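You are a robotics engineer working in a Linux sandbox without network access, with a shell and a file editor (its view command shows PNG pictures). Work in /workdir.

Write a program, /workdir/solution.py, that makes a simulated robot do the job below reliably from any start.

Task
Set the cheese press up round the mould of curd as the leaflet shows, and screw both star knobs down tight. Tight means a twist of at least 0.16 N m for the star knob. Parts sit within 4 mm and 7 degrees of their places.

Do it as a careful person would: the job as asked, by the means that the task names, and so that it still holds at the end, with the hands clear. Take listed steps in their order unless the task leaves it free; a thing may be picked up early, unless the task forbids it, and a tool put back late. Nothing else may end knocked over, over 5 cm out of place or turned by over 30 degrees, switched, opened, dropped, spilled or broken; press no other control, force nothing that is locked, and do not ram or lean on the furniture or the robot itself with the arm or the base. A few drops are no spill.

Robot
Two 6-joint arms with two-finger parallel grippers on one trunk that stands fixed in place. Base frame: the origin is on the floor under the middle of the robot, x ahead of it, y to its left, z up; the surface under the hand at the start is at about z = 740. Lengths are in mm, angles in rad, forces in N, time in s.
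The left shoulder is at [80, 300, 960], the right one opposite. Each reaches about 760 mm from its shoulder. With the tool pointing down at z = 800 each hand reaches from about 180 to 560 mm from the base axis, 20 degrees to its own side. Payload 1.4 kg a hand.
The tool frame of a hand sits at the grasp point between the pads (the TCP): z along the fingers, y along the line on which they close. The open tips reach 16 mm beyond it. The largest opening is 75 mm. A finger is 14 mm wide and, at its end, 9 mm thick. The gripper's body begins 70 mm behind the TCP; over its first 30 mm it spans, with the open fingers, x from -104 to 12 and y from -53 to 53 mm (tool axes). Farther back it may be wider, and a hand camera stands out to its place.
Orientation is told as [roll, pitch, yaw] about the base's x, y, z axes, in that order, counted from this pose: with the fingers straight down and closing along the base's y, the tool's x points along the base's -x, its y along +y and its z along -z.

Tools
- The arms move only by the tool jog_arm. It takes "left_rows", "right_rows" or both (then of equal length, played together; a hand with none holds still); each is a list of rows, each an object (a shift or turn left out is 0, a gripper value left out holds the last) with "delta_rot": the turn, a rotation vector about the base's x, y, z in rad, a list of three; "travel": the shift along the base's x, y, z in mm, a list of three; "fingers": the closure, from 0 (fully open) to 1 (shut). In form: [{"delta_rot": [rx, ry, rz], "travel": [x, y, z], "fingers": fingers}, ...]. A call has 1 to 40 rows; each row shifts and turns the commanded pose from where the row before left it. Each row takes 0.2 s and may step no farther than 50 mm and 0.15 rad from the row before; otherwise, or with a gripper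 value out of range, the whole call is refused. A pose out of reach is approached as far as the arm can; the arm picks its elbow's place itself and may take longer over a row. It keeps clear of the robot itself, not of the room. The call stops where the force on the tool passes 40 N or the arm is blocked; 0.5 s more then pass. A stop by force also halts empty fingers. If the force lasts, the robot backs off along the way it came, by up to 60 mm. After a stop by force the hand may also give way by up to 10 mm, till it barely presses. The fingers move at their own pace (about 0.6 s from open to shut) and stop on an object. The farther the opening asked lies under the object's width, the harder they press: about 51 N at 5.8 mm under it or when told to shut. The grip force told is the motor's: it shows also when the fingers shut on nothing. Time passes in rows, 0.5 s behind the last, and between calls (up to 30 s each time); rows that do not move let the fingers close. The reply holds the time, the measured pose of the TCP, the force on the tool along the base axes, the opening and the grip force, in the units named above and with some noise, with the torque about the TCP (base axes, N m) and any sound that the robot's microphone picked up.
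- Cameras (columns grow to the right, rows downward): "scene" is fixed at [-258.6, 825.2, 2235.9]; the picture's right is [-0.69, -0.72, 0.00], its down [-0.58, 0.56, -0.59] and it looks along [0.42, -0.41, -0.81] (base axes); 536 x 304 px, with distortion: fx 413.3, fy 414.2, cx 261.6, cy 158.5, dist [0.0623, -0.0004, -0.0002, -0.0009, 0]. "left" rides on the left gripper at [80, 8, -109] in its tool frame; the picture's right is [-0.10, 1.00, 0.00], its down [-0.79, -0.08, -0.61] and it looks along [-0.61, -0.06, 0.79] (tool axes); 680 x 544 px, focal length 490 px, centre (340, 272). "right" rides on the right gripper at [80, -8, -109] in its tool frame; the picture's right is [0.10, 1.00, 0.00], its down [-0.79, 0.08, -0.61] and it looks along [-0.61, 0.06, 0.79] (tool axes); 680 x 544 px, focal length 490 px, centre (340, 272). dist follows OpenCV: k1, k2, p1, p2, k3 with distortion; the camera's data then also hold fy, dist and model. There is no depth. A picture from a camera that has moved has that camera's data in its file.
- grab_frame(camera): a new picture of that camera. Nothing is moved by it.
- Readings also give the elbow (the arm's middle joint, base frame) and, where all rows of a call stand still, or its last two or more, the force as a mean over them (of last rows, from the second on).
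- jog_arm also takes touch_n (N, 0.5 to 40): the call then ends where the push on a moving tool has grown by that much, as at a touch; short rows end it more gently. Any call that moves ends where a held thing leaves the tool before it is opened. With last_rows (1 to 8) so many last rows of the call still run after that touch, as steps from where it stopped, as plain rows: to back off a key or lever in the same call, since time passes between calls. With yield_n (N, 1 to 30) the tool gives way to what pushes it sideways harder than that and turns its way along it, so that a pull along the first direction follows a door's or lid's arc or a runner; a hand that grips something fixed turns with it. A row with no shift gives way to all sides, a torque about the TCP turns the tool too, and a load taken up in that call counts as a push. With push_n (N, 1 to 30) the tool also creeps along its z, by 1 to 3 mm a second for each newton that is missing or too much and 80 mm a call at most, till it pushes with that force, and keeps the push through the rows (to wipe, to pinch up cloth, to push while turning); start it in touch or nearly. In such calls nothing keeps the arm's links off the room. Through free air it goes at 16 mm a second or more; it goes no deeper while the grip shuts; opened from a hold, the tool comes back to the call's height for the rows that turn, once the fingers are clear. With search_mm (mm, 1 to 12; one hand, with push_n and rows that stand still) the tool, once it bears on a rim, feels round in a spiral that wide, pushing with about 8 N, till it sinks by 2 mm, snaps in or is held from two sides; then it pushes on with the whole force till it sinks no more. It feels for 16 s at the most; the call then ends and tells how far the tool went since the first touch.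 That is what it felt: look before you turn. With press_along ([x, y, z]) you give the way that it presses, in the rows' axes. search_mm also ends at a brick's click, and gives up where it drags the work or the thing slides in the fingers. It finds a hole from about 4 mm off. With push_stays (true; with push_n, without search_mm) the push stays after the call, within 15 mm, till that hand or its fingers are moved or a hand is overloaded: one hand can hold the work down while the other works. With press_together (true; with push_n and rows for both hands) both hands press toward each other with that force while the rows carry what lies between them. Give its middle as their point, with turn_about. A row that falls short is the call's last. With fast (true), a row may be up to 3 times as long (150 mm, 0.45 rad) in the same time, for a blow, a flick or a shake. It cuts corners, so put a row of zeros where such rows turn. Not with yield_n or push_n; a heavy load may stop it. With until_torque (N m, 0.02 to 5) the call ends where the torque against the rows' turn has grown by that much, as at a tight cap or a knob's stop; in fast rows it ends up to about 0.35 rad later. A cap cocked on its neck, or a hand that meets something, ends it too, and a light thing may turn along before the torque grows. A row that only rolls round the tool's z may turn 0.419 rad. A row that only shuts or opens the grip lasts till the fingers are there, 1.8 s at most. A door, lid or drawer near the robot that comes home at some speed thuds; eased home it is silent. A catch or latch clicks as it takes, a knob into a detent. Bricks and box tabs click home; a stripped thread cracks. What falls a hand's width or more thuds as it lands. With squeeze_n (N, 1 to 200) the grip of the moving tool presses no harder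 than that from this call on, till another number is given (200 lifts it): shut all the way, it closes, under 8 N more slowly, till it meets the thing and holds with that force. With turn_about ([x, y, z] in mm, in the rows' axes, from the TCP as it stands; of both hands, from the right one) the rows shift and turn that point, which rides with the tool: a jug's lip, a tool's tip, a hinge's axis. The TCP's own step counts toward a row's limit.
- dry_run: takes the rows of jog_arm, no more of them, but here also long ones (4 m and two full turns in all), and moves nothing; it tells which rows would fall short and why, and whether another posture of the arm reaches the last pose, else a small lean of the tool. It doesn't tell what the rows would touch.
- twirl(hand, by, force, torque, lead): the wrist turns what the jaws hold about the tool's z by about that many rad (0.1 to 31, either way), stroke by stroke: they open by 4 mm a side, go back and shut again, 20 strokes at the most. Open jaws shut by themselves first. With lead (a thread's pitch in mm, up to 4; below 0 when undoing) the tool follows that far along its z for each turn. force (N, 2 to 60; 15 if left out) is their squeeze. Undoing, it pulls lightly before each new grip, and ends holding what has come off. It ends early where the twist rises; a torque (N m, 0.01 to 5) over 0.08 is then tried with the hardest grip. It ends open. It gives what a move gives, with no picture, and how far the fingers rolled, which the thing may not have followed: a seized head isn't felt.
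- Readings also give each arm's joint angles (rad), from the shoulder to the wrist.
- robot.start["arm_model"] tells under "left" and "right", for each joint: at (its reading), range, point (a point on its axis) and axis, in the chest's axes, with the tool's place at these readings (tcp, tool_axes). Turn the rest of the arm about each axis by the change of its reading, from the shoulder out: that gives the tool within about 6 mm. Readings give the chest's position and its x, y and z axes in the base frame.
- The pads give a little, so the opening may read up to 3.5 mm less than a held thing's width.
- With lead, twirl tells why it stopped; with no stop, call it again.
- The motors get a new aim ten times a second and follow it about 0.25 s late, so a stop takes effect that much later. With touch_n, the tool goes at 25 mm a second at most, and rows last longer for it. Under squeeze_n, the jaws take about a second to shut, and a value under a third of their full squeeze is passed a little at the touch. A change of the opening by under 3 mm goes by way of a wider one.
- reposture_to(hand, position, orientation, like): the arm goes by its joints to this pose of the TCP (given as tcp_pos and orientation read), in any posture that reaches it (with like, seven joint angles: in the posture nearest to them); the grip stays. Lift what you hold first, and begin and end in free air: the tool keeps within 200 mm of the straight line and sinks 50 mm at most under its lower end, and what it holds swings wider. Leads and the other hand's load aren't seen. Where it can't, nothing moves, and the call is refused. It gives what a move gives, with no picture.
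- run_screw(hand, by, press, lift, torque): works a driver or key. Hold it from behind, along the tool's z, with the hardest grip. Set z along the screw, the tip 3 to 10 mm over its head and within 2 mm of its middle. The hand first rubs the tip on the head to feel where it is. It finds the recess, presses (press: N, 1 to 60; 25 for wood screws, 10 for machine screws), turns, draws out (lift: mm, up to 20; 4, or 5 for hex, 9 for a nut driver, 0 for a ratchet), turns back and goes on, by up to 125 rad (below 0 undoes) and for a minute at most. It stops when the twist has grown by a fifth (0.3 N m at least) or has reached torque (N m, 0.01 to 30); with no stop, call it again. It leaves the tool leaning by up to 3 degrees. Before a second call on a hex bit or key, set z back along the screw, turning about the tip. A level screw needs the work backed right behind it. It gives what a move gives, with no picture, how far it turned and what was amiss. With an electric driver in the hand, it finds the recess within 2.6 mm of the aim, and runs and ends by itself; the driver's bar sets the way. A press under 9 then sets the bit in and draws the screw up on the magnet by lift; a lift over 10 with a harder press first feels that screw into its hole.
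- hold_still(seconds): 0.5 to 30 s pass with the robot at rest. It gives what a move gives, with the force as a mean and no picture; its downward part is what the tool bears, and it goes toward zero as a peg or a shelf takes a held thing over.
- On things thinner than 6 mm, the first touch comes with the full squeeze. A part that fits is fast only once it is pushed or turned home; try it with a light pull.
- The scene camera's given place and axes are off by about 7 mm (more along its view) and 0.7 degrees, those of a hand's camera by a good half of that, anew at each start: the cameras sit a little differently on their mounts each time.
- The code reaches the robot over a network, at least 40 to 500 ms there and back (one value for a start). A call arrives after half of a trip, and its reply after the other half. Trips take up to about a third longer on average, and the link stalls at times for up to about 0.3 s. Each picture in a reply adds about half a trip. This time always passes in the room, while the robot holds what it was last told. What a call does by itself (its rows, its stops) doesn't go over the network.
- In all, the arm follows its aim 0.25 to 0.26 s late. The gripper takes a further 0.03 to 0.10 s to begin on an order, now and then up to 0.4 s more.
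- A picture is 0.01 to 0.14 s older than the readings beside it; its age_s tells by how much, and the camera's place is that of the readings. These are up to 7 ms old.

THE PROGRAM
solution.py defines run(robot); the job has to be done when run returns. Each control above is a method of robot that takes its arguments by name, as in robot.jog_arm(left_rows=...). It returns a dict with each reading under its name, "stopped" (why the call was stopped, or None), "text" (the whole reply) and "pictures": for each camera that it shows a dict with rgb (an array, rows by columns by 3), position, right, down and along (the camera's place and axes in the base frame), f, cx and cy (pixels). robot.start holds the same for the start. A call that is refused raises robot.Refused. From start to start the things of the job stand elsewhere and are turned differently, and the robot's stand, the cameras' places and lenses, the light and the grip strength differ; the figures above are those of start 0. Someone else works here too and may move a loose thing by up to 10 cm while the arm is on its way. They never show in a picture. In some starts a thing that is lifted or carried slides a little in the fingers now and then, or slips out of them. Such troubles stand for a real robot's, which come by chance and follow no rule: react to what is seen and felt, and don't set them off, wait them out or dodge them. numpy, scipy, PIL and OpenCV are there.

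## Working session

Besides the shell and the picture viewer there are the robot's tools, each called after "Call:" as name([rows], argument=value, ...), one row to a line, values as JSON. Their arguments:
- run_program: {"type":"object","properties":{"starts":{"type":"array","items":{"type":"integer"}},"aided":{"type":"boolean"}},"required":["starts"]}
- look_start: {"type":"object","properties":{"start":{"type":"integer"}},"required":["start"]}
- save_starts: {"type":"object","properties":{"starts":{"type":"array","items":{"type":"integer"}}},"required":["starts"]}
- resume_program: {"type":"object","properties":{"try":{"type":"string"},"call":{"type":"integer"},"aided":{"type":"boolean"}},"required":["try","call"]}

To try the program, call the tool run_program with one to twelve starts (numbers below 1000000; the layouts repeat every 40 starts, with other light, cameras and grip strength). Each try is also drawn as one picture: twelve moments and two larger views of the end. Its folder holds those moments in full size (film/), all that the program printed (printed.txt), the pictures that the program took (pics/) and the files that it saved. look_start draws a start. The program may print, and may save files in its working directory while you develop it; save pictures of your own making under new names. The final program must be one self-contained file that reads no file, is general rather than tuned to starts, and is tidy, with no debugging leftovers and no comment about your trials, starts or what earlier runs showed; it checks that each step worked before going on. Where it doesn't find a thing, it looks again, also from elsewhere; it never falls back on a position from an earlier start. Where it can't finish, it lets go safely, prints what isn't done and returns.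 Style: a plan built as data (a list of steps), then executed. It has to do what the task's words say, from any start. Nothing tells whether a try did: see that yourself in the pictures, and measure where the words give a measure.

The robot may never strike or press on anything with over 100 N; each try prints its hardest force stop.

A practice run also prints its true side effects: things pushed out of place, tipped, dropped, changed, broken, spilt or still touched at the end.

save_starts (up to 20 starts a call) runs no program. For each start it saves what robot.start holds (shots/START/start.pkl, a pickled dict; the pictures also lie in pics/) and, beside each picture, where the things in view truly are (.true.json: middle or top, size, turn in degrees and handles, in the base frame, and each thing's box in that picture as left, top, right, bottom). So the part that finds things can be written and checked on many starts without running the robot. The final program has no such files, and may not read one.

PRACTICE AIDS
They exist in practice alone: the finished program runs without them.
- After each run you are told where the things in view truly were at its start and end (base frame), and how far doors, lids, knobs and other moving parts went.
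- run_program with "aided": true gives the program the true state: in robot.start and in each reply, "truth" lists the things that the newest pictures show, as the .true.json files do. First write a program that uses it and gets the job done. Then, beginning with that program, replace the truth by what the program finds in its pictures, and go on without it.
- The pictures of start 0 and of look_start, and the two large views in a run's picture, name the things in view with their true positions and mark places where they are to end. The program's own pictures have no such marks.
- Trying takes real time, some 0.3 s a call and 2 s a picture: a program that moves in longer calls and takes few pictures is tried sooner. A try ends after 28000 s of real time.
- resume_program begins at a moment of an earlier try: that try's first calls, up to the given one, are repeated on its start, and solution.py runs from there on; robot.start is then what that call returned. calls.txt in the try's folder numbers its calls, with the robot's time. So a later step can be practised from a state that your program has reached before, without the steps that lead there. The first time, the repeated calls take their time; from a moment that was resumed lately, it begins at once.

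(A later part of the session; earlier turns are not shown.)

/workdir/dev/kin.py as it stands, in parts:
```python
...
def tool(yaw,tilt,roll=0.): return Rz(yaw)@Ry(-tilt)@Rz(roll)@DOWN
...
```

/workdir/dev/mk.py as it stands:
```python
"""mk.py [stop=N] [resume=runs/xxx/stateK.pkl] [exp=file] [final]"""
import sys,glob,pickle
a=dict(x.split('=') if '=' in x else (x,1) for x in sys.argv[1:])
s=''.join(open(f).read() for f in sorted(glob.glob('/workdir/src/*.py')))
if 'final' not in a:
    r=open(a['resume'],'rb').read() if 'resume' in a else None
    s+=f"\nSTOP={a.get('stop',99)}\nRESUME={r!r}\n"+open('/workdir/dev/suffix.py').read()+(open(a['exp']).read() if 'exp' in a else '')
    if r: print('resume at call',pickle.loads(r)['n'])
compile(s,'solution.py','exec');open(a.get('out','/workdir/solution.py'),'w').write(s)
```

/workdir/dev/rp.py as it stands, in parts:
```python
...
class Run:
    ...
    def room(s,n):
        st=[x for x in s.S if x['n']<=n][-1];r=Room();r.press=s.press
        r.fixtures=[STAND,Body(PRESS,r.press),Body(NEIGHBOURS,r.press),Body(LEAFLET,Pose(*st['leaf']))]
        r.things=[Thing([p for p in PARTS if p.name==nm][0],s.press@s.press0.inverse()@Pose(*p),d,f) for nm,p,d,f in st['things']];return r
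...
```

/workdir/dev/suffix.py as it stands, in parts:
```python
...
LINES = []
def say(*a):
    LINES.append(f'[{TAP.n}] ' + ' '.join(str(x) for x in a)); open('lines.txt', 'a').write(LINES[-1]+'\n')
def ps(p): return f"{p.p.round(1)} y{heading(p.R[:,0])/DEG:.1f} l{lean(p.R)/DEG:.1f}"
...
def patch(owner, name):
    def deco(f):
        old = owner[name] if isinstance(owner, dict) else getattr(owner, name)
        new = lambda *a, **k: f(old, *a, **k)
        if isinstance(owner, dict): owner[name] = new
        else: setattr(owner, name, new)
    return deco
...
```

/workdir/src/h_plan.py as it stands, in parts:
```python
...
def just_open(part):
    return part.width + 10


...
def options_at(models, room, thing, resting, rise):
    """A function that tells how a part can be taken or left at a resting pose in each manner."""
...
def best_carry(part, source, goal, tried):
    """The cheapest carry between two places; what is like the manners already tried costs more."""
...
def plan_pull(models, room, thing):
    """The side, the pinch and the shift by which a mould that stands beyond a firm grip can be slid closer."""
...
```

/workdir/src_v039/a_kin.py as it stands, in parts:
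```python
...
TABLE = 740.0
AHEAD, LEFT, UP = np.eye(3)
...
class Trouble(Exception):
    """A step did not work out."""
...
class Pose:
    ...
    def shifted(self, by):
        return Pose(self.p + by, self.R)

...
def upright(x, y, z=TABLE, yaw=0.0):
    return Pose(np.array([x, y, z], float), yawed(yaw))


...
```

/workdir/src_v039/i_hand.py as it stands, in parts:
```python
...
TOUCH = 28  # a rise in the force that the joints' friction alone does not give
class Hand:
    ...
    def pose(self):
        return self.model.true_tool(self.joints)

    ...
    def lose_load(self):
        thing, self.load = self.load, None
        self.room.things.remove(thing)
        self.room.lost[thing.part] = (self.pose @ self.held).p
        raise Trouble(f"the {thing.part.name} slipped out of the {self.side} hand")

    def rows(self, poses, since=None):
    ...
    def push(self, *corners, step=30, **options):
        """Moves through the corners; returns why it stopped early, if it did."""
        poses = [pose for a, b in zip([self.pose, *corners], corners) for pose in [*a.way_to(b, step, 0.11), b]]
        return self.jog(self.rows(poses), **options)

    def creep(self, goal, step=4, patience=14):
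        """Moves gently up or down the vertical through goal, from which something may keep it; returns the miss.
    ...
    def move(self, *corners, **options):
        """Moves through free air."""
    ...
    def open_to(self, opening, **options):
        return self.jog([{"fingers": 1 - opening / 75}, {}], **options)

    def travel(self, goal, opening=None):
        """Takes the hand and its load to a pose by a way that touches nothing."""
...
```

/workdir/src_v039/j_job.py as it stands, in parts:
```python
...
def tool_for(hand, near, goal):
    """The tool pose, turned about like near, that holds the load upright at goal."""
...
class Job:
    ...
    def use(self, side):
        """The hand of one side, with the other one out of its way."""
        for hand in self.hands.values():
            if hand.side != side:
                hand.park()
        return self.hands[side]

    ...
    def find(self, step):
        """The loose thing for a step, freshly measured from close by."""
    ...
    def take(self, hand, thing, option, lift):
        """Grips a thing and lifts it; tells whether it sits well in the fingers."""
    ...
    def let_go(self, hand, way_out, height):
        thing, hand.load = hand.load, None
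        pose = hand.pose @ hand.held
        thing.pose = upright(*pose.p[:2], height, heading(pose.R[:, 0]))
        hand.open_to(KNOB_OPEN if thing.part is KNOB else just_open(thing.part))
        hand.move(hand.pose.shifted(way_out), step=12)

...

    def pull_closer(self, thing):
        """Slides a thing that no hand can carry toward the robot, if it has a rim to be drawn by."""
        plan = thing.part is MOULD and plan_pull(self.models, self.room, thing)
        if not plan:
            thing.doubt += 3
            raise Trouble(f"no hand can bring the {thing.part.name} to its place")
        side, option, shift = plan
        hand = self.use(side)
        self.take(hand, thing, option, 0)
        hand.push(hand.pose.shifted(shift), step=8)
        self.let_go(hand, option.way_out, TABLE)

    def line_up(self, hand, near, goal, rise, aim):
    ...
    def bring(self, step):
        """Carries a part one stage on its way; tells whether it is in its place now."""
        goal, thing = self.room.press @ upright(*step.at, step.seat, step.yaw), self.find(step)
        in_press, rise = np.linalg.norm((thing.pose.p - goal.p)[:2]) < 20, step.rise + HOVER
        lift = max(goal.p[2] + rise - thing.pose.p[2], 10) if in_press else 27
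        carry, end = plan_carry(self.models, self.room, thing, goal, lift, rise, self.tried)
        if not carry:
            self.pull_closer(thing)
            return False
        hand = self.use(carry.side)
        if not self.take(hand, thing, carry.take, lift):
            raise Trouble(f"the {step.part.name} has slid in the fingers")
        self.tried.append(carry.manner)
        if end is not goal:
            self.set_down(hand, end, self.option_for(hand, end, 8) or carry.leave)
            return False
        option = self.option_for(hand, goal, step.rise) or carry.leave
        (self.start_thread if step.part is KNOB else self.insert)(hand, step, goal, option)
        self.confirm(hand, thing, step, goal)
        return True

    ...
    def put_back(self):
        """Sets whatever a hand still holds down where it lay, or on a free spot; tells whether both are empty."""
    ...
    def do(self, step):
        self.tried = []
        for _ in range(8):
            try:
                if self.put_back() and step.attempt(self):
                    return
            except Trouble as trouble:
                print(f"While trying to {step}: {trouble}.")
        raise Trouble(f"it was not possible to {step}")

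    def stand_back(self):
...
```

```bash
cd /workdir && cat dev/x_top.py dev/x_drop.py dev/shv.py dev/suffix.py; cat src/g_room.py
```

```text
DONE = set()
@patch(Job, 'bring')
def _(old, job, step):
    part = step.part
    if part.radius < 25 and part not in DONE:
        DONE.add(part); thing = job.find(step)
        spots = [thing.pose] + free_spots(job.room, thing)[:3]
        rng = np.random.default_rng(int(abs(thing.pose.p[0]) * 10))
        for spot, h in product(spots, rng.permutation(12) * 30 * DEG):
            R = yawed(h) @ turn([0, (55 if part is KNOB else 75) * DEG, 0]) @ yawed(30 * DEG)
            goal = Pose(spot.p * LEVEL + UP * (TABLE + part.radius + 12) - R @ UP * part.height / 2, R)
            carry = best_carry(part, options_at(job.models, job.room, thing, thing.pose, 27), options_at(job.models, job.room, thing, goal, 10), [])
            if carry: break
        else:
            say('NO TOPPLE'); return old(job, step)
        hand = job.use(carry.side); job.take(hand, thing, carry.take, 27)
        hand.travel(carry.leave.tool)
        with suppress(Trouble): hand.lose_load()
        hand.open_to(wide_open(part)); say('DROPPED', part.name, ps(goal))
        hand.move(hand.pose.shifted(carry.leave.way_out))
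        return False
    return old(job, step)
@patch(Job, 'survey')
def _(old, job, *a):
    if len([l for l in LINES if 'was found' in l]) > 0: raise KeyboardInterrupt
    return old(job, *a)
def shift_to(job, part, goal, drop, pick=None):
    for _ in range(4):
        try:
            job.put_back()
            thing = job.find(Fit(part, 0, 0))
            if pick is not None: thing = min(job.room.loose(part), key=lambda t: np.linalg.norm(t.pose.p - pick))
            home = upright(*thing.pose.p[:2], yaw=heading(thing.pose.R[:, 0]))
            if goal is None: goal = home.shifted(UP * 27)
            carry, end = plan_carry(job.models, job.room, thing, goal, 27, 10, [])
            if not carry: raise Trouble('no carry')
            hand = job.use(carry.side)
            if not job.take(hand, thing, carry.take, 27): raise Trouble('slid')
            if end is not goal or not drop:
                job.set_down(hand, end, carry.leave)
                if end is goal: return home
                continue
            hand.travel(tool_for(hand, carry.leave.tool, goal))
            with suppress(Trouble): hand.lose_load()
            hand.open_to(wide_open(part)); say('DROPPED', part.name, goal.p)
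            return home
        except Trouble: pass
    say('FAILED', part.name); print('FAILED', part.name); raise KeyboardInterrupt
def real_run(robot):
    job = Job(robot); job.get_bearings(); job.survey(); P = job.room.press
    for part, at in CASES:
        goal = at and P @ upright(*at)
        home = shift_to(job, part, goal, True)
        if home: shift_to(job, part, home, False, job.room.lost[part])
    job.stand_back()
CASES = [(FOLLOWER, (-80, 0, 45)), (COLLAR, None), (BAR, (-100, 0, 52, 0.)), (MOULD, (0, 0, 45)), (TRAY, (-30, 0, 50))] or [(COLLAR, (-25, -20, 45)), (BLOCK, (-20, 0, 45)), (FOLLOWER, (-80, 0, 45)), (KNOB, (-25, -10, 42)), (SPRING, (-25, 0, 34)), (MOULD, None), (BAR, (-60, 0, 52, 0.)), (MOULD, (0, 0, 45)), (TRAY, (-40, 0, 55))]
@patch(Job, 'survey')
def _(old, job, *a):
    if len([l for l in LINES if 'was found' in l]) > 0: raise KeyboardInterrupt
    return old(job, *a)
from fal import *
import rp
rng=np.random.default_rng(int(sys.argv[1]))
runs=sorted(glob.glob('/workdir/runs/030_*'))
for it in range(int(sys.argv[2])):
    d=runs[rng.integers(len(runs))];st=pickle.load(open(d+'/state4.pkl','rb'))
    room=Room();room.press=P=Pose(*st['press']);room.fixtures=[STAND,Body(PRESS,P),Body(NEIGHBOURS,P),Body(LEAFLET,Pose(*st['leaf']))]
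    room.things=[Thing([p for p in PARTS if p.name==nm][0],Pose(*p),dd,f) for nm,p,dd,f in st['things']]
    M={sd:ArmModel(sd) for sd in SIDES}
    for sd in SIDES: M[sd].set_errors(st['hands'][sd][1])
    bar=room.loose(BAR)[0];B=part_balls(BAR)
    while 1:
        loc=upright(rng.uniform(-112,-88),rng.uniform(-40,40),0,(90+rng.normal()*4)*DEG);bar.pose=P@loc
        if gaps(room.obstacles(bar),bar.pose.world(B[None,:,:3]),B[:,3])[0]>0: break
    step=PLAN[4];goal=P@upright(0,0,step.seat,step.yaw);out=[]
    for k in range(3):
        c,e=plan_carry(M,room,bar,goal,27,step.rise+HOVER,[])
        if c: out.append(f"carry {c.side} {c.manner[1][0]} t{c.manner[2]/DEG:.0f} {'D' if e is goal else 'S'}");break
        s=plan_shove(M,room,bar)
        if not s: out.append('NOSHOVE');break
        out.append(f'shove {s[0]} {s[2][:2].round()}');bar.pose=bar.pose.shifted(s[2])
    print(d[-3:],P.p[:2].round(),loc.p[:2].round(),round(heading(loc.R[:,0])/DEG),out,flush=True)


# ================= development only
import sys, pickle, time, traceback, os
np.set_printoptions(linewidth=200, suppress=True, precision=1)
TAP = None
class Tap:
    def __init__(s, robot, n=0):
        s.r, s.start, s.Refused, s.n, s.log = robot, robot.start, robot.Refused, n, [('start', {}, robot.start)]
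    def __getattr__(s, name):
        def call(**kw):
            r = getattr(s.r, name)(**kw); s.n += 1; s.log.append((name, kw, r)); s.last = r
            return r
        return call
LINES = []
def say(*a):
    LINES.append(f'[{TAP.n}] ' + ' '.join(str(x) for x in a)); open('lines.txt', 'a').write(LINES[-1]+'\n')
def ps(p): return f"{p.p.round(1)} y{heading(p.R[:,0])/DEG:.1f} l{lean(p.R)/DEG:.1f}"
def draw(v, bodies, crop=340, pad=30, gamma=.7):
    img = (255*(v.rgb[:, :, ::-1]/255.)**gamma).astype(np.uint8)
    U = [v.outline(b, o)[1] for b, o in bodies]; o = np.zeros(2); z = 0.5
    if crop and U and len(U[0]):
        lo, hi = U[0].min(0), U[0].max(0); r = int((hi-lo).max()/2+pad); o = ((lo+hi)/2-r).round(); z = crop/(2*r)
        img = cv2.warpAffine(img, np.array([[1, 0, -o[0]], [0, 1, -o[1]]]), (2*r, 2*r))
    img = cv2.resize(img, None, fx=z, fy=z, interpolation=cv2.INTER_CUBIC if z > 1 else cv2.INTER_AREA)
    for k, uu in enumerate(U):
        for u in uu: cv2.circle(img, tuple((((u-o+.5)*z-.5)*16).round().astype(int).tolist()), 12, [(0, 0, 255), (0, 200, 0), (255, 0, 255)][min(k, 2)], -1, cv2.LINE_AA, 4)
    return img[::-1, ::-1].copy()
def shot(v, tag, bodies, **kw):
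    os.makedirs('ov', exist_ok=True); cv2.imwrite(f'ov/{TAP.n:03d}_{tag}.png', draw(v, bodies, **kw))
def patch(owner, name):
    def deco(f):
        old = owner[name] if isinstance(owner, dict) else getattr(owner, name)
        new = lambda *a, **k: f(old, *a, **k)
        if isinstance(owner, dict): owner[name] = new
        else: setattr(owner, name, new)
    return deco
@patch(View, '__init__')
def _(old, s, pic, *a): old(s, pic, *a); s.rgb = pic['rgb']
@patch(Hand, 'push')
def _(old, s, *c, **k):
    r = old(s, *c, **k); d = TAP.last
    say('  mv', s.side[0], len(c), c[-1].p.round(0), 'err', s.pose.p-c[-1].p, rotvec(s.pose.R@c[-1].R.T)/DEG, 'F', d[s.side+'_wrist_force'], 'w', s.opening, (r or '')[:75], 'OUT' if 'out of reach' in d['text'] else '')
    return r
@patch(Hand, 'open_to')
def _(old, s, o, **k):
    r = old(s, o, **k); say('  open', s.side[0], o, '->', s.opening, TAP.last[s.side+'_finger_force'], r or ''); return r
LASTFIT = []
@patch(globals(), 'fit')
def _(old, *a, **k):
    m = old(*a, **k); LASTFIT.append(m); del LASTFIT[:-30]; return m
LASTM = [None]
@patch(globals(), 'match_part')
def _(old, v, part, g, spread, others, frame=None):
    LASTFIT.clear(); m = old(v, part, g, spread, others, frame); b = m or max(LASTFIT, key=lambda m: m.merit)
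    b.fill = colour_fill(in_colour(v.hsv, part.colour), v, Body(part.shape, b.pose), others); b.txt = f'sc {b.score:.2f} fill {b.fill:.2f} n{b.samples}' + ('' if m else ' REJECTED'); LASTM[0] = b
    if sys._getframe(2).f_code.co_name == 'take':
        say(' match', part.name, ps(b.pose), 'shift', b.pose.p-g[0].p, b.txt); shot(v, 'match', [(Body(part.shape, b.pose), others)])
    return m
@patch(globals(), 'plan_carry')
def _(old, m, room, th, goal, *a):
    t0 = time.time(); c, e = old(m, room, th, goal, *a)
    say('plan', th.part.name, ps(th.pose), c and f"{c.side} tilt {c.manner[2]/DEG:.0f} at {c.manner[1]} cost {c.cost:.1f} yaw {heading(c.take.tool.R[:,1])/DEG-90:.0f}>{heading(c.leave.tool.R[:,1])/DEG-90:.0f}", 'direct' if e is goal else e and ps(e), f'{time.time()-t0:.0f}s')
    return c, e
@patch(Hand, 'sweep')
def _(old, s, arc, o, *a, **k):
    r = old(s, arc, o, *a, **k); d = TAP.last
    say('  sweep', s.side[0], 'turn' if o == 0 else 'back', len(arc), 'err', s.pose.p-arc[-1].p, 'yaw %.0f/%.0f' % tuple(wrap(heading(p.R[:,1])-np.pi/2)/DEG for p in (s.pose, arc[-1])), 'F', d[s.side+'_wrist_force'], 'T', d[s.side+'_torque'], 'w', s.opening, (r or '')[:70])
    return r
@patch(Hand, 'note')
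def _(old, s, r):
    old(s, r)
    if TAP and 'text' in r:
        for l in r['text'].split('\n'):
            if l and 'joints allow' not in l and not l.startswith(('t:', 'left_', 'right_', 'chest', 'stopped')): say('   TEXT', l[:200])
@patch(Job, 'lower')
def _(old, s, hand, tool, step):
    r = old(s, hand, tool, step); say('lower', hand.load.part.name, 'OK' if r else 'FAILED', hand.pose.p-tool.p); return r
@patch(Job, 'line_up')
def _(old, s, hand, near, goal, rise, aim):
    r = old(s, hand, near, goal, rise, aim); say('lined', hand.load.part.name, aim, hand.pose.p-r.p-UP*rise, 'tilt %.0f head %.0f' % (lean(-near.R)/DEG, wrap(heading(near.R[:,1])-np.pi/2)/DEG)); return r
@patch(Hand, 'creep')
def _(old, s, goal, **k):
    n = TAP.n; r = old(s, goal, **k); say(' creep', TAP.n-n, 'steps', r, 'then', s.pose.p-goal.p); return r
@patch(Job, 'sight_load')
def _(old, s, hand, v, *a):
    h = hand.held; r = old(s, hand, v, *a)
    say(' load', 'shift', hand.held.p-h.p, 'turn', rotvec(hand.held.R@h.R.T)/DEG, LASTM[0].txt, truth_of(hand.load.part, (v.tool@hand.held).p))
    shot(v, 'load', [(Body(hand.load.part.shape, v.tool@hand.held), s.room.in_sight(hand.load))]); return r
@patch(Job, 'sight_assembly')
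def _(old, s, v, load=()):
    LASTFIT.clear(); r = old(s, v, load); m = max(LASTFIT, key=lambda m: m.merit)
    say(' assembly', r.world(v.tool.p)-v.tool.p, f'{m.score:.2f} n{m.samples}')
    shot(v, 'assembly', [(Body(s.room.assembly(), r), load)]+[(b, []) for b in load], crop=560, pad=60); return r
@patch(Job, 'sight_placed')
def _(old, s, v, th, g):
    r = old(s, v, th, g); m = LASTM[0]
    say('placed', th.part.name, 'was', ps(s.room.press.inverse()@th.pose), 'seen', r and ps(s.room.press.inverse()@r[0]), m.txt)
    shot(v, 'placed', [(Body(th.part.shape, m.pose), s.room.in_sight(th))], pad=60); return r
def truth_of(part, p):
    T = [t for t in TAP.last.get('truth') or [] if t['name'].split()[-1] == part.name.split()[-1]]
    if not T: return ''
    c = min((np.array(t['centre'])-UP*part.height/2 for t in T), key=lambda c: np.linalg.norm(c-p))
    return f'est-true {p-c}'
@patch(Job, 'scan')
def _(old, s, v):
    t0 = time.time(); was = {t: t.pose for t in s.room.things}; old(s, v)
    say(' scan', f'{time.time()-t0:.0f}s', ' '.join(f"{'' if t in was else '+'}{t.part.name.split()[-1][:4]}({t.pose.p[0]:.0f},{t.pose.p[1]:.0f})~{t.doubt:.0f}" for t in s.room.things if was.get(t) is not t.pose), *[f'-{t.part.name}' for t in was if t not in s.room.things])
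    shot(v, 'scan', [(t.body, s.room.in_sight(t)) for t in s.room.things], crop=0)
@patch(Trouble, '__init__')
def _(old, s, *a): old(s, *a); say('TROUBLE', *a)
def pk(p): return p and (p.p, p.R)
def unpk(t): return t and Pose(*t)
def keep(job, k):
    r = job.room
    pickle.dump(dict(n=TAP.n, k=k, press=pk(r.press), leaf=pk(r.fixtures[3].pose), things=[(t.part.name, pk(t.pose), t.doubt, t.fitted) for t in r.things],
        hands={sd: (0, h.model.errors, h.grey) for sd, h in job.hands.items()}, reply={a: b for a, b in next((e[2] for e in TAP.log[::-1] if 'left_tcp_pos' in e[2])).items() if a != 'pictures'}), open(f'state{k}.pkl', 'wb'))
    say('STATE', k)
def restore(robot, st):
    class R: start = dict(st['reply'], pictures={sd: dict(rgb=np.full((8, 8, 3), 150)) for sd in SIDES})
    job = Job(R); job.robot = robot; r = job.room; r.press = unpk(st['press'])
    r.fixtures = [STAND, Body(PRESS, r.press), Body(NEIGHBOURS, r.press), Body(LEAFLET, unpk(st['leaf']))]
    r.things = [Thing([p for p in PARTS if p.name == n][0], unpk(p), d, f) for n, p, d, f in st['things']]
    for sd, h in job.hands.items():
        h.robot = robot; _, e, h.grey = st['hands'][sd]; h.model.set_errors(e)
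    robot.log[0] = ('start', {}, st['reply'])
    return job
@patch(Job, 'do')
def _(old, s, step):
    k = [i for i, x in enumerate(PLAN) if x is step][0]
    keep(s, k)
    if k >= STOP: raise KeyboardInterrupt
    return old(s, step)
real_run = run
def run(robot):
    global TAP
    st = RESUME and pickle.loads(RESUME)
    TAP = Tap(robot, st['n'] if st else 0); t0 = time.process_time()
    try:
        if st:
            job = restore(TAP, st)
            if 'experiment' in globals(): experiment(job)
            else:
                for step in PLAN[st['k']:]: job.do(step)
                job.stand_back()
        else: real_run(TAP)
    except KeyboardInterrupt: pass
    except BaseException: say(traceback.format_exc()); print(traceback.format_exc()[-300:])
    pickle.dump([(a, b, dict(c, pictures={k: {x: y for x, y in p.items() if x != 'rgb'} for k, p in (c.get('pictures') or {}).items()})) for a, b, c in TAP.log], open('log.pkl', 'wb'))
    print('calls', TAP.n, 'cpu', round(time.process_time()-t0), 'troubles', len([l for l in LINES if 'TROUBLE' in l]))
@patch(globals(), 'match_fallen')
def _(old, views, part, others, at, rests):
    t0 = time.time(); m = old(views, part, others, at, rests)
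    say('fallen', part.name, at, len(views), f'{time.time()-t0:.0f}s', m and f'{ps(m.pose)} sc {m.score:.2f} n{m.samples}')
    for k, v in enumerate(views): shot(v, f'fallen{k}', [(Body(part.shape, m.pose if m else upright(*at)), others)], pad=60)
    return m


# ---------------------------------------------------------------- keeping clear of things

def finger_balls():
    """Balls (centre and radius) that fill a finger; y counts from its pad."""
    balls = [(x, y, 16, 0) for x in (-7, 7) for y in (0, 9)] + [(x, y, -56, 6) for x in (2, -95) for y in (8, 21)]
    for z, front, thick in ((11.5, -9, 9), (4, -17, 9), (-4, -24, 9), (-13, -32, 10), (-22, -41, 14), (-32, -54, 17),
                            (-43, -73, 20), (-58, -95, 24)):
        r = thick / 2
        balls += [(x, r, z, r) for x in np.linspace(7 - r, front + r, int((7 - front) / thick + 0.9))]
    return np.array(balls, float)


FINGER_BALLS = finger_balls()
PALM_BALLS = np.array([(x, y, -78, 16) for x in (-4, -25, -46, -67, -88) for y in (-37, -13, 13, 37)]
                      + [(-44, 0, z, 36) for z in (-115, -155)] + [(-75, y, -102, 19) for y in (-18, 0, 18)]
                      + [(x, 0, -120, 14) for x in (5, 28, 52)], float)
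# The wrist's motors: outward, across and down from the knuckle
WRIST_BALLS = np.array([(0, 0, 0, 40), (0, 0, -WRIST, 42), (56, 0, 0, 35)]
                       + [(80, 24 * np.cos(a), 24 * np.sin(a), 12) for a in np.arange(8) * np.pi / 4])


def hand_balls(side, opening):
    fingers = [np.c_[points, FINGER_BALLS[:, 3]] for points in both_fingers(FINGER_BALLS[:, :3], opening)]
    camera = [(85, 8 * SIDES[side] + y, -116, 20) for y in (-8, 8)]
    return np.vstack([*fingers, PALM_BALLS, camera])


def part_balls(part):
    """Balls that fill a part roughly."""
    if part is BAR:
        return np.array([(x, y, 9, 9) for x in np.linspace(-97, 97, 14) for y in (-9, 9)])
    r = min(part.height / 2, 11)
    rim = ring(part.radius - r, 0)[::3, :2] if part.radius > 16 else ring(part.radius - r + 0.1, 0)[::2, :2]
    levels = [r] if part is FOLLOWER else np.linspace(r, part.height - r, int(part.height / 20 + 1))
    return np.array([(*at, z, r) for at in rim for z in levels])


TABLE_TOP = Body(Shape([Box((170, -2000, -40), (2000, 2000, 0))], []), upright(0, 0))
STAND = Body(Shape([Box((-300, -425, 790), (165, 425, 865)), Box((-300, -380, 790), (125, 380, 1500))], []), ORIGIN)
UNSEEN = Body(Shape([Box((180, -900, 0), (900, 900, 215))], []), upright(0, 0))
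UNSEEN_PARTS = Body(Shape([Box((180, -900, 0), (900, 900, 80))], []), upright(0, 0))
# In the press's frame: the wall behind it, and what belongs to the neighbouring jobs on either side.
NEIGHBOURS = Shape([Box((280, -2000, 0), (400, 2000, 900)), Box((-400, 450, 0), (300, 900, 50)),
                    Box((-400, -900, 0), (300, -450, 50)), Box((-300, -900, 0), (300, -720, 200)),
                    Box((0, -900, 0), (200, -450, 300), Pose(np.array([40.0, 0, 0]), turn([0, 27 * DEG, 0])))], [])


@dataclass(eq=False)
class Thing:
    """One of the loose parts, and where it was last seen."""
    part: Part
    pose: Pose
    doubt: float = 1.0
    fitted: bool = False

    @property
    def body(self):
        return Body(self.part.shape, self.pose)

    @property
    def bulk(self):
        return Body(self.part.bulk, self.pose)

    @property
    def on_table(self):
        return self.pose.p[2] < TABLE + 7 and lean(self.pose.R) < 4 * DEG


class Room:
    def __init__(self):
        self.press, self.fixtures, self.things = None, [STAND, UNSEEN], []
        self.lost = {}  # for each kind of part that was dropped, where that last happened

    def obstacles(self, without=None):
        return self.fixtures + [thing.bulk for thing in self.things if thing is not without]

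    def in_sight(self, without=None):
        fixtures = [body for body in self.fixtures if body.shape is PRESS or body.shape is LEAFLET]
        return fixtures + [thing.body for thing in self.things if thing is not without]

    def loose(self, part):
        return [thing for thing in self.things if thing.part is part and not thing.fitted]

    def lacks(self, part):
        return sum(thing.part is part for thing in self.things) < part.count

    def assembly(self):
        """The press with all that is fitted. What sits on the rods has play, and so tells less about its place."""
        fitted = [thing for thing in self.things if thing.fitted]
        weights = [0.3 if thing.part in (BAR, SPRING, COLLAR, KNOB) else 1 for thing in fitted]
        return Group([Body(PRESS, self.press)] + [thing.body for thing in fitted], [1.5] + weights)

    def is_free(self, part, pose):
        """Whether a part could lie there without being inside something larger."""
        larger = [thing for thing in self.things if thing.part.radius >= part.radius]
        gap = gaps(self.fixtures + [thing.bulk for thing in larger], pose.p[None, None] + UP * 3, np.zeros(1))[0]
        return gap > 5 and all(np.linalg.norm(thing.pose.p - pose.p) > 1.5 * part.patch[1] for thing in larger)

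    def update(self, view, part):
        """Brings the loose things of one kind up to date with a picture."""
        def doubt_at(pose, others):
            share = share_in_sight(view, Body(part.shape, pose), others)
            distance = np.linalg.norm(pose.p - view.camera.p)
            return distance / 120 / share ** 2 if share > 0.45 and distance < 560 else np.inf

        def thing_near(rough, reach, doubt, others):
            match = match_part(view, part, all_ways_round(part, rough), resting_spread(part, reach), others)
            return match and Thing(part, match.pose, doubt * max(0.7 / match.score, 1) ** 3)

        for thing in self.loose(part):
            others = self.in_sight(thing)
            doubt = doubt_at(thing.pose, others)
            if doubt < max(thing.doubt, 4):
                seen = thing_near(thing.pose, min(3 + thing.doubt / 2, 7), doubt, others)
                if seen and (seen.doubt < 1.3 * thing.doubt or np.linalg.norm(seen.pose.p - thing.pose.p) > 2 * doubt):
                    thing.pose, thing.doubt = seen.pose, seen.doubt
                elif not seen and doubt < 4:
                    self.things.remove(thing)
        found = [thing for thing in self.loose(part) if thing.doubt > 6]
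        self.things = [thing for thing in self.things if thing not in found]
        for spot in colour_spots([view], part, self.in_sight()) if self.lacks(part) else []:
            doubt = doubt_at(spot, self.in_sight()) if self.is_free(part, spot) else np.inf
            found.append(doubt < np.inf and thing_near(spot, 7, doubt, self.in_sight()))
        for thing in sorted(filter(None, found), key=lambda thing: thing.doubt):
            if self.lacks(part) and self.is_free(part, thing.pose):
                self.things.append(thing)

    def add_fallen(self, views, part):
        """Takes up a part that was dropped, if the views show it."""
        def rests(pose):
            return abs(gaps(self.obstacles() + [TABLE_TOP], pose.world(balls[None, :, :3]), balls[:, 3])[0]) < 7

        balls = part_balls(part)
        match = match_fallen(views, part, self.in_sight(), self.lost[part], rests)
        if match:
            thing = Thing(part, match.pose)
            if thing.on_table:
                thing.pose, thing.doubt = upright(*match.pose.p[:2], yaw=heading(match.pose.R[:, 0])), 4
            self.things.append(thing)


def gaps(bodies, centres, radii):
    """For each set of balls, the least gap to the bodies, up to 30."""
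    least, radii = np.full(centres.shape[:2], 30.0), np.broadcast_to(radii, centres.shape[:2])
    squares = dot(centres, centres)[..., 0]
    for body in bodies:
        near = squares - 2 * centres @ body.pose.p + body.pose.p @ body.pose.p < (body.shape.reach + 30 + radii) ** 2
        if near.any():
            least[near] = np.minimum(least[near], body.distance(centres[near]) - radii[near])
    return least.min(1)


def slack(model, poses):
    """For each tool pose, how far the joints stay from their ends; negative where it is out of reach."""
    q = model.joints(stacked(poses))
    return np.c_[q - model.low, JOINT_HIGH - q, q[:, 2] + model.errors[2] - ELBOW_ZERO - 0.2].min(1)


def clearance(model, poses, balls, bodies):
    """For each tool pose, the gap that the arm and the balls riding on the tool leave to the bodies."""
    tools = stacked(poses)
    elbow, wrist, knuckle = model.base.world(forward(model.side, model.true_joints(tools))[1])
    down, across = (knuckle - wrist) / WRIST, unit((knuckle - arm_base(model.side))[:, [1, 0, 2]] * [-1, 1, 0])
    centres = np.hstack([tools.p[:, None] + balls[:, :3] @ tools.R.transpose(0, 2, 1),
                         knuckle[:, None] + WRIST_BALLS[:, :3] @ np.stack([np.cross(down, across), across, down], 1),
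                         (0.3 * elbow + 0.7 * wrist)[:, None]])
    return gaps(bodies, centres, np.r_[balls[:, 3], WRIST_BALLS[:, 3], 40])
```

```bash
cd /workdir && cat src/c_parts.py; ls runs | tail -40; ls runs/030_start*/state4.pkl
```

```text
# ---------------------------------------------------------------- the gripper, the press and its parts

FINGER_BACK = np.array([[6, 2.1, 15.6], [4.6, 7.8, -10.3], [6.1, 18.6, -40.2]])
FINGER_FRONT = np.array([[6, 0, 15.6], [-6.4, 0, 15.5], [-24.1, 0.5, -3.7], [-48, 1.6, -34.7]])


def both_fingers(points, opening):
    return [(np.asarray(points) + [0, opening / 2, 0]) * [1, sign, 1] for sign in (1, -1)]


def finger_shape(opening):
    return Shape([], [path(edge) for line in (FINGER_BACK, FINGER_FRONT) for edge in both_fingers(line, opening)])


def gripper_pieces(side, opening):
    """Convex pieces that together cover what a hand's camera sees of its gripper."""
    tip = [*FINGER_BACK[:2], *FINGER_FRONT[:3]]
    root = [FINGER_BACK[1], FINGER_FRONT[2], (4.6, 0, -10.3), (-56, 1.9, -45), (7, 24, -53), (7, 24, -75), (7, 0, -75)]
    rack = np.array(list(product((8, -30), (opening / 2 - 37, opening / 2 + 24), (-60, -80))))
    return both_fingers(tip, opening) + both_fingers(root, opening) + [rack * [1, SIDES[side], 1]]


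PALE_WOOD = ((28, 38), (0.26, 0.55), (0.45, 9))  # hue, saturation, brightness against the table's
BOARD = np.array([69.7, 112, 21.8])
RODS, ROD_TOP, BLOCK_TOP = [(0, 88), (0, -88)], 212.0, 133.0
PEGS, SCREWS = list(product((47.4, -47.4), repeat=2)), list(product((56, -56), (98, -98)))


def press_shape():
    board = Box(BOARD * [-1, -1, 0.1], BOARD)
    rods = [drum for at in RODS for drum in (Drum(4.9, 27, 160, at=at), Drum(4.6, 160, ROD_TOP, at=at))]
    flanges = [Drum(9, BOARD[2], 27, at=at) for at in RODS]
    pegs = [Drum(3.6, BOARD[2], 34, at=at) for at in PEGS]
    marks = [ring(r, z, at, 0.5) for r, z in ((9, 27), (3.3, ROD_TOP)) for at in RODS]
    marks += [ring(4, BOARD[2], at, 0.5) for at in SCREWS]
    rounds = rods + [Drum(3.6, BOARD[2], 30, at=at) for at in PEGS]
    return Shape([board, *rods, *flanges, *pegs], [board.edges(), *marks], rounds)


PRESS = press_shape()


@dataclass(eq=False)
class Part:
    """A kind of loose part: how it looks and how it is held."""
    name: str
    shape: Shape
    radius: float
    height: float
    colour: tuple  # hue, saturation and brightness ranges
    patch: tuple  # half length, half width and height of the patch that has this colour
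    period: float  # the turn after which it looks the same; 0 if it is round
    width: float  # between the pads
    grips: tuple  # where the pads' middle goes, for a tool that heads along the part's x
    count: int = 1

    @property
    def bulk(self):
        """The shape that the hands keep clear of."""
        return Shape([Drum(self.radius, 0, self.height)], []) if self.radius < 25 else self.shape


def tray_shape():
    wall = Drum(62, 0, 21.6, 58)
    ribs = [Box((45.3, -2, 5), (58, 2, 12.6), upright(0, 0, 0, k * 60 * DEG)) for k in range(6)]
    rings = [ring(62, 21.6), ring(58, 21.6), ring(62, 1.8, weight=0.4), ring(58, 5, weight=0.5)]
    faint = [rib.edges(5) * [1, 1, 1, 1, 1, 1, 0.4] for rib in ribs]
    return Shape([wall, Drum(62, 0, 5), *ribs], rings + faint, [wall])


def mould_shape():
    wall = Drum(44, 0, 77.5, 40.3)
    rings = [ring(44, 77.5), ring(41.4, 77.5, weight=0.6), ring(44, 1.8), ring(40.3, 51, weight=0.4)]
    return Shape([wall, Drum(44, 0, 51)], rings, [wall])


def follower_shape():
    disc, stem = Drum(38.8, 0, 10.8), Drum(11.7, 10.8, 41.3)
    rings = [ring(38.8, 10.8), ring(38.8, 1.5), ring(11.7, 10.8), ring(7.2, 46)]
    return Shape([disc, stem, Drum(7.2, 10.8, 46)], rings, [disc, stem])


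def bar_shape():
    bar = Box((-106, -17.8, 0), (106, 17.8, 17.7))
    return Slender([bar], [bar.edges(2)] + [ring(r, 17.7, at[::-1]) for at in RODS for r in (9.7, 7.8)])


def sleeve(radius, low, high, bore=0.0):
    drum = Drum(radius, low, high, bore)
    return Shape([drum], [ring(radius, low), ring(radius, high)] + [ring(bore, high)] * bool(bore), [drum])


def leaflet_shape():
    """An A3 sheet on a wedge, in the sheet's own frame, with the large picture of the press from above."""
    frames = [[(0, y0, z0), (0, y1, z0), (0, y1, z1), (0, y0, z1), (0, y0, z0)]
              for y0, y1, z0, z1 in ((-210, 210, 2, 297), (-155, -44, 12, 81))]
    return Shape([Box((0, -210, 0), (180, 210, 297))], [path(frames[0], 12), path(frames[1], 5)])


LEAFLET, LEAFLET_LEAN = leaflet_shape(), Pose(np.zeros(3), turn([0, 27 * DEG, 0]))
DARK_WOOD, YELLOW = ((10, 28), (0.25, 0.7), (0.1, 9)), ((33, 58), (0.5, 1), (0.2, 9))
TRAY = Part("whey tray", tray_shape(), 62, 22, ((213, 236), (0.28, 1), (0.1, 9)), (62, 62, 14), 60 * DEG,
            4, ((-4, 60, 18.5), (-4, -60, 18.5)))
MOULD = Part("mould", mould_shape(), 44, 78, ((24, 56), (0.09, 0.3), (0.4, 9)), (38, 38, 66), 0,
             4, ((-2, 42, 70), (-2, -42, 70), (4, 41, 73), (4, -41, 73)))
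FOLLOWER = Part("follower", follower_shape(), 39, 46, YELLOW, (39, 39, 8), 0, 22.5, ((0, 0, 35),))
BLOCK = Part("pusher block", sleeve(25.7, 0.5, 41.5), 26, 42, DARK_WOOD, (26, 26, 21), 0, 52, ((0, 0, 28), (0, 0, 34)))
BAR = Part("bar", bar_shape(), 108, 18, DARK_WOOD, (106, 18, 14), np.pi,
           36, ((0, 0, 14), (-30, 0, 14), (-55, 0, 14), (-85, 0, 14)))
SPRING = Part("spring", Coil(8.6, 1.65, -0.7, 32.7, 6), 11, 32, ((90, 170), (0.16, 1), (0.1, 9)), (11, 11, 16),
              2 * np.pi, 21, ((0, 0, 21), (-3, 0, 28)), count=2)
COLLAR = Part("collar", sleeve(14.4, 0, 15.8, 6.9), 14.5, 16, YELLOW, (14, 14, 8), 0,
              29, ((0, 0, 14), (-3, 0, 16)), count=2)
KNOB = Part("star knob", Star(21.6, 10.7, 12.3, 28.1), 21, 28, ((0, 360), (0, 0.35), (0, 0.68)), (19, 19, 20),
            60 * DEG, 38, ((4, 0, 19), (0, 0, 23)), count=2)
030_start224
030_start228
030_start231
030_start235
030_start237
031_start207
032_start240
032_start243
032_start246
032_start249
032_start252
032_start255
032_start258
032_start261
032_start264
032_start267
032_start270
032_start273
033_start249
034_start249
035_start258
035_start267
036_start243
036_start267
036_start270
037_start228
038_start258
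038_start267
039_start281
039_start284
039_start289
039_start290
039_start293
039_start296
039_start299
039_start302
039_start305
039_start308
039_start314
039_start317
runs/030_start198/state4.pkl
runs/030_start207/state4.pkl
runs/030_start209/state4.pkl
runs/030_start214/state4.pkl
runs/030_start215/state4.pkl
runs/030_start219/state4.pkl
runs/030_start222/state4.pkl
runs/030_start224/state4.pkl
runs/030_start228/state4.pkl
runs/030_start231/state4.pkl
runs/030_start235/state4.pkl
runs/030_start237/state4.pkl
```

```bash
cd /workdir && python --version && PYTHONPATH=. python - <<'EOF'
from dev.ed import sub
sub('src/j_job.py',
('''    def pull_closer(self, thing):
        """Slides a thing that no hand can carry toward the robot, if it has a rim to be drawn by."""
        plan = thing.part is MOULD and plan_pull(self.models, self.room, thing)
        if not plan:
            thing.doubt += 3
            raise Trouble(f"no hand can bring the {thing.part.name} to its place")
        side, option, shift = plan
        hand = self.use(side)
        self.take(hand, thing, option, 0)
        hand.push(hand.pose.shifted(shift), step=8)
        self.let_go(hand, option.way_out, TABLE)
''','''    def pull(self, hand, thing, option, shift):
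        self.take(hand, thing, option, 0)
        hand.push(hand.pose.shifted(shift), step=8)
        self.let_go(hand, option.way_out, TABLE)

    def shove(self, hand, thing, tool, shift):
        hand.open_to(0)
        hand.travel(tool.shifted(UP * BACK_OFF))
        hand.move(tool.shifted(UP * 10), step=15)
        hand.creep(tool)
        thing.pose, thing.doubt = thing.pose.shifted(shift), 10
        hand.push(tool.shifted(1.2 * shift), step=8, touch_n=TOUCH)
        hand.move(hand.pose.shifted(-0.1 * shift), hand.pose.shifted(UP * BACK_OFF - 0.1 * shift), step=12)

    def slide_into_reach(self, thing):
        """Slides a thing that no hand can carry: the mould toward the robot, the bar out of a tight spot."""
        planner, slide = {MOULD: (plan_pull, self.pull), BAR: (plan_shove, self.shove)}.get(thing.part, (None, None))
        plan = planner and thing.on_table and planner(self.models, self.room, thing)
        if not plan:
            thing.doubt += 3
            raise Trouble(f"no hand can bring the {thing.part.name} to its place")
        slide(self.use(plan[0]), thing, *plan[1:])
'''),
('self.pull_closer(thing)','self.slide_into_reach(thing)'),
('for _ in range(8):\n            try:\n                if self.put_back()','for _ in range(12):\n            try:\n                if self.put_back()'))
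sub('src/i_hand.py',
('''        self.room.lost[thing.part] = (self.pose @ self.held).p
''','''        self.room.lost[thing.part] = (self.pose @ self.held).p
        self.open_to(just_open(thing.part))
'''))
EOF
grep -n "def upright" -A4 src/a_kin.py src/b_shapes.py; grep -n "TROUBLE\|left the tool\|slipped" -r runs/039_start299/printed.txt runs/039_start284/printed.txt; grep -n "left the tool" runs/039_start299/calls.txt runs/039_start284/calls.txt | head
```

```text
Python 3.13.15
src/a_kin.py:105:def upright(x, y, z=TABLE, yaw=0.0):
src/a_kin.py-106-    return Pose(np.array([x, y, z], float), yawed(yaw))
src/a_kin.py-107-
src/a_kin.py-108-
src/a_kin.py-109-def spun(pose, angle):
runs/039_start299/printed.txt:1:While trying to fit the bar: the bar slipped out of the right hand.
runs/039_start299/printed.txt:2:While trying to fit the bar: the right hand was stopped: stopped in row 1 (right hand): the held thing left the tool; the commanded pose is now the measured one.
runs/039_start299/printed.txt:3:While trying to fit the bar: the bar slipped out of the right hand.
runs/039_start284/printed.txt:1:While trying to fit the mould: the mould slipped out of the left hand.
runs/039_start284/printed.txt:2:While trying to fit the collar on the right rod: the collar slipped out of the right hand.
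runs/039_start284/printed.txt:3:While trying to fit the collar on the right rod: the right hand was stopped: stopped in row 1 (right hand): the held thing left the tool; the commanded pose is now the measured one.
```

```bash
cd /workdir/dev && export OMP_NUM_THREADS=1 && cat fal.py | head -20; cd /workdir && python dev/mk.py out=/tmp/dev_sol.py && cd dev && (timeout 280 python shv.py 11 12 > /tmp/s1.txt & timeout 280 python shv.py 12 12 > /tmp/s2.txt; wait); cat /tmp/s1.txt /tmp/s2.txt
```

```text
from fin import *
from PIL import Image
import re,os
def ps(p): return f"{p.p.round(1)} y{heading(p.R[:,0])/DEG:.1f} l{lean(p.R)/DEG:.1f}"
class Replay:
    Refused=KeyError
    def __init__(s,d):
        s.d=d;s.L=pickle.load(open(d+'/log.pkl','rb'));s.n=0
        own=[i for i,e in enumerate(s.L) if e[0]=='grab_frame'];F=sorted(glob.glob(d+'/pics/*.png'),key=lambda f:int(f.split('/')[-1].split('_')[0]))
        s.files=dict(zip(own[::-1],F[::-1]));r=s.L[0][2]
        s.start=dict(r,pictures={sd:dict(r['pictures'][sd],rgb=np.array(Image.open(f'{d}/pics/000_{sd}.png').convert('RGB'))) for sd in SIDES})
    def pic(s,n):
        e=s.L[n];sd=e[1]['camera'];return sd,dict(e[2]['pictures'][sd],rgb=np.array(Image.open(s.files[n]).convert('RGB')))
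    def jog_arm(s,**k): s.n+=1;assert s.L[s.n][0]=='jog_arm';return s.L[s.n][2]
    def grab_frame(s,camera): s.n+=1;sd,p=s.pic(s.n);return dict(pictures={sd:p})
def load(d):
    R=Replay(d);job=Job(R);f=d+'/cal.pkl'
    if not os.path.exists(f):
        job.scan=lambda v:None;job.get_bearings();pickle.dump(((job.room.press.p,job.room.press.R),{sd:m.errors for sd,m in job.models.items()}),open(f,'wb'))
    p,E=pickle.load(open(f,'rb'));job.room.press=Pose(*p);job.room.fixtures=[STAND,Body(PRESS,job.room.press)]
207 [ 503. -107.] [-100.    8.] 88 ['shove right [ 3. 80.]', 'carry left -55 t42 S']
207 [ 503. -107.] [-108.   34.] 92 ['shove right [-3. 80.]', 'carry left -55 t42 S']
222 [505.  -5.] [-100.   13.] 89 ['shove left [ 1. 80.]', 'carry left -85 t42 D']
207 [ 503. -107.] [-109.   23.] 93 ['carry left -85 t25 S']
219 [452.  45.] [-107.    4.] 87 ['shove left [ -4. -80.]', 'carry right -85 t35 D']
222 [505.  -5.] [-104.    7.] 88 ['shove left [ 3. 80.]', 'carry left -85 t42 D']
224 [451. -55.] [-105.  -33.] 92 ['shove left [  1. -50.]', 'carry right -55 t47 S']
231 [552.  -3.] [-102.  -28.] 92 ['shove left [  3. -80.]', 'carry right -30 t42 S']
198 [554.  -5.] [-90. -23.] 91 ['shove left [  2. -80.]', 'carry right -55 t35 S']
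209 [ 503. -105.] [-107.  -12.] 85 ['carry right -85 t15 S']
215 [ 502. -104.] [-95. -13.] 91 ['shove right [-1. 80.]', 'carry left -85 t47 D']
235 [453.  -5.] [-108.   40.] 96 ['carry left -85 t35 D']
224 [451. -55.] [-104.  -22.] 87 ['shove left [ -3. -80.]', 'carry right -55 t35 S']
214 [455. -55.] [-112.    3.] 82 ['carry right -85 t35 D']
228 [453.  -6.] [-102.   -4.] 94 ['shove left [-5. 80.]', 'carry left -85 t35 D']
214 [455. -55.] [-110.   32.] 90 ['shove left [-1. 80.]', 'carry left -85 t35 D']
237 [ 503. -107.] [-96.   9.] 86 ['shove right [ 6. 80.]', 'carry left -85 t47 D']
219 [452.  45.] [-105.   33.] 84 ['carry right -85 t35 D']
219 [452.  45.] [-102.   21.] 90 ['shove left [ 0. 80.]', 'carry left -85 t42 D']
207 [ 503. -107.] [-107.  -34.] 93 ['shove left [  4. -80.]', 'carry right -30 t25 S']
228 [453.  -6.] [-95.  23.] 92 ['shove left [-4. 80.]', 'carry left -85 t35 D']
214 [455. -55.] [-101.   24.] 81 ['shove left [11. 79.]', 'carry left -85 t35 D']
219 [452.  45.] [-93. -17.] 89 ['shove left [ -2. -80.]', 'carry right -85 t35 D']
222 [505.  -5.] [-107.  -39.] 94 ['carry left -85 t42 D']
```

```bash
cd /workdir && cat > dev/x_shove.py <<'EOF'
def experiment(job):
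    P = job.room.press; rng = np.random.default_rng(int(abs(P.p[0] * 100)))
    at = (rng.uniform(-102, -94), rng.uniform(-20, 20)); yaw = (90 + rng.normal() * 2) * DEG
    for _ in range(5):
        try:
            job.put_back()
            thing = job.find(PLAN[4])
            for z in (26, 40, 55, 75, 100):
                goal = P @ upright(*at, z, yaw)
                carry = best_carry(BAR, options_at(job.models, job.room, thing, thing.pose, 27), options_at(job.models, job.room, thing, goal, 10), [])
                if carry: break
            else: say('NO DROP'); print('NO DROP'); return
            hand = job.use(carry.side)
            if not job.take(hand, thing, carry.take, 27): raise Trouble('slid')
            hand.travel(tool_for(hand, carry.leave.tool, goal))
            with suppress(Trouble): hand.lose_load()
            say('DROPPED', z, ps(goal)); print('DROPPED', z, at)
            break
        except Trouble: pass
    job.do(PLAN[4]); job.stand_back()
@patch(globals(), 'plan_shove')
def _(old, *a):
    r = old(*a); say('SHOVE', r and (r[0], ps(r[1]), r[2])); print('SHOVE', r and (r[0], r[2])); return r
@patch(Job, 'survey')
def _(old, job, *a):
    if len([l for l in LINES if 'was found' in l]) > 0: raise KeyboardInterrupt
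    return old(job, *a)
EOF
python dev/mk.py exp=dev/x_shove.py stop=5 resume=runs/030_start228/state4.pkl
```

```text
resume at call 165
```

Call:
resume_program(try="030_start228", call=165)

```text
start 228: the program ran to its end; ended at 444 s after 77 calls; force stops 0; side effects: none; picture: runs/040_start228/film.png
truly, at the start (base frame, mm): whey tray middle [380.0, 213.0, 751.0], turned 116.0 degrees; curd mould middle [603.0, 147.0, 779.0], turned 175.0 degrees; press follower middle [612.0, 304.0, 763.0], turned 106.0 degrees; pusher block middle [408.0, 385.0, 761.0], turned 41.0 degrees; pressure bar middle [339.0, -18.0, 749.0], turned -87.0 degrees; press spring middle [405.0, -190.0, 756.0], turned -149.0 degrees; brass collar middle [316.0, -176.0, 748.0], turned -176.0 degrees; press spring middle [298.0, -240.0, 756.0], turned -15.0 degrees; brass collar middle [294.0, -375.0, 748.0], turned -114.0 degrees; star knob middle [435.0, -329.0, 754.0], turned 92.0 degrees; star knob middle [493.0, -224.0, 754.0], turned -102.0 degrees; press leaflet middle [644.0, -155.0, 873.0], turned -90.0 degrees; cream spout middle [327.0, -570.0, 757.0], turned 100.0 degrees; linen tray middle [288.0, 652.0, 758.0], turned -90.0 degrees; tap block middle [393.0, -705.0, 754.0], turned 90.0 degrees; separator leaflet middle [597.0, -680.0, 873.0], turned -90.0 degrees
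truly, at the end (base frame, mm): whey tray middle [453.0, -6.0, 773.0], turned 107.0 degrees; curd mould middle [453.0, -6.0, 806.0], turned 147.0 degrees; press follower middle [454.0, -6.0, 842.0], turned 76.0 degrees; pusher block middle [455.0, -6.0, 852.0], turned -40.0 degrees; pressure bar middle [453.0, -5.0, 882.0], turned -89.0 degrees; press spring middle [405.0, -190.0, 756.0], turned -149.0 degrees; brass collar middle [316.0, -176.0, 748.0], turned -176.0 degrees; press spring middle [298.0, -240.0, 756.0], turned -15.0 degrees; brass collar middle [294.0, -375.0, 748.0], turned -114.0 degrees; star knob middle [435.0, -329.0, 754.0], turned 92.0 degrees; star knob middle [493.0, -224.0, 754.0], turned -102.0 degrees; cream spout middle [327.0, -570.0, 757.0], turned 100.0 degrees; linen tray middle [288.0, 652.0, 758.0], turned -90.0 degrees; tap plug middle [393.0, -705.0, 799.0], turned 90.0 degrees; skim milk spout middle [163.0, -625.0, 757.0], turned 82.0 degrees; tap block middle [393.0, -705.0, 754.0], turned 90.0 degrees
DROPPED 26 (-99.11657676836616, -12.927366914494485)
SHOVE ('left', array([  0.4, -80. ,  -0. ]))
SHOVE ('left', array([  0.9, -80. ,  -0. ]))
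calls 242 cpu 38 troubles 1
```

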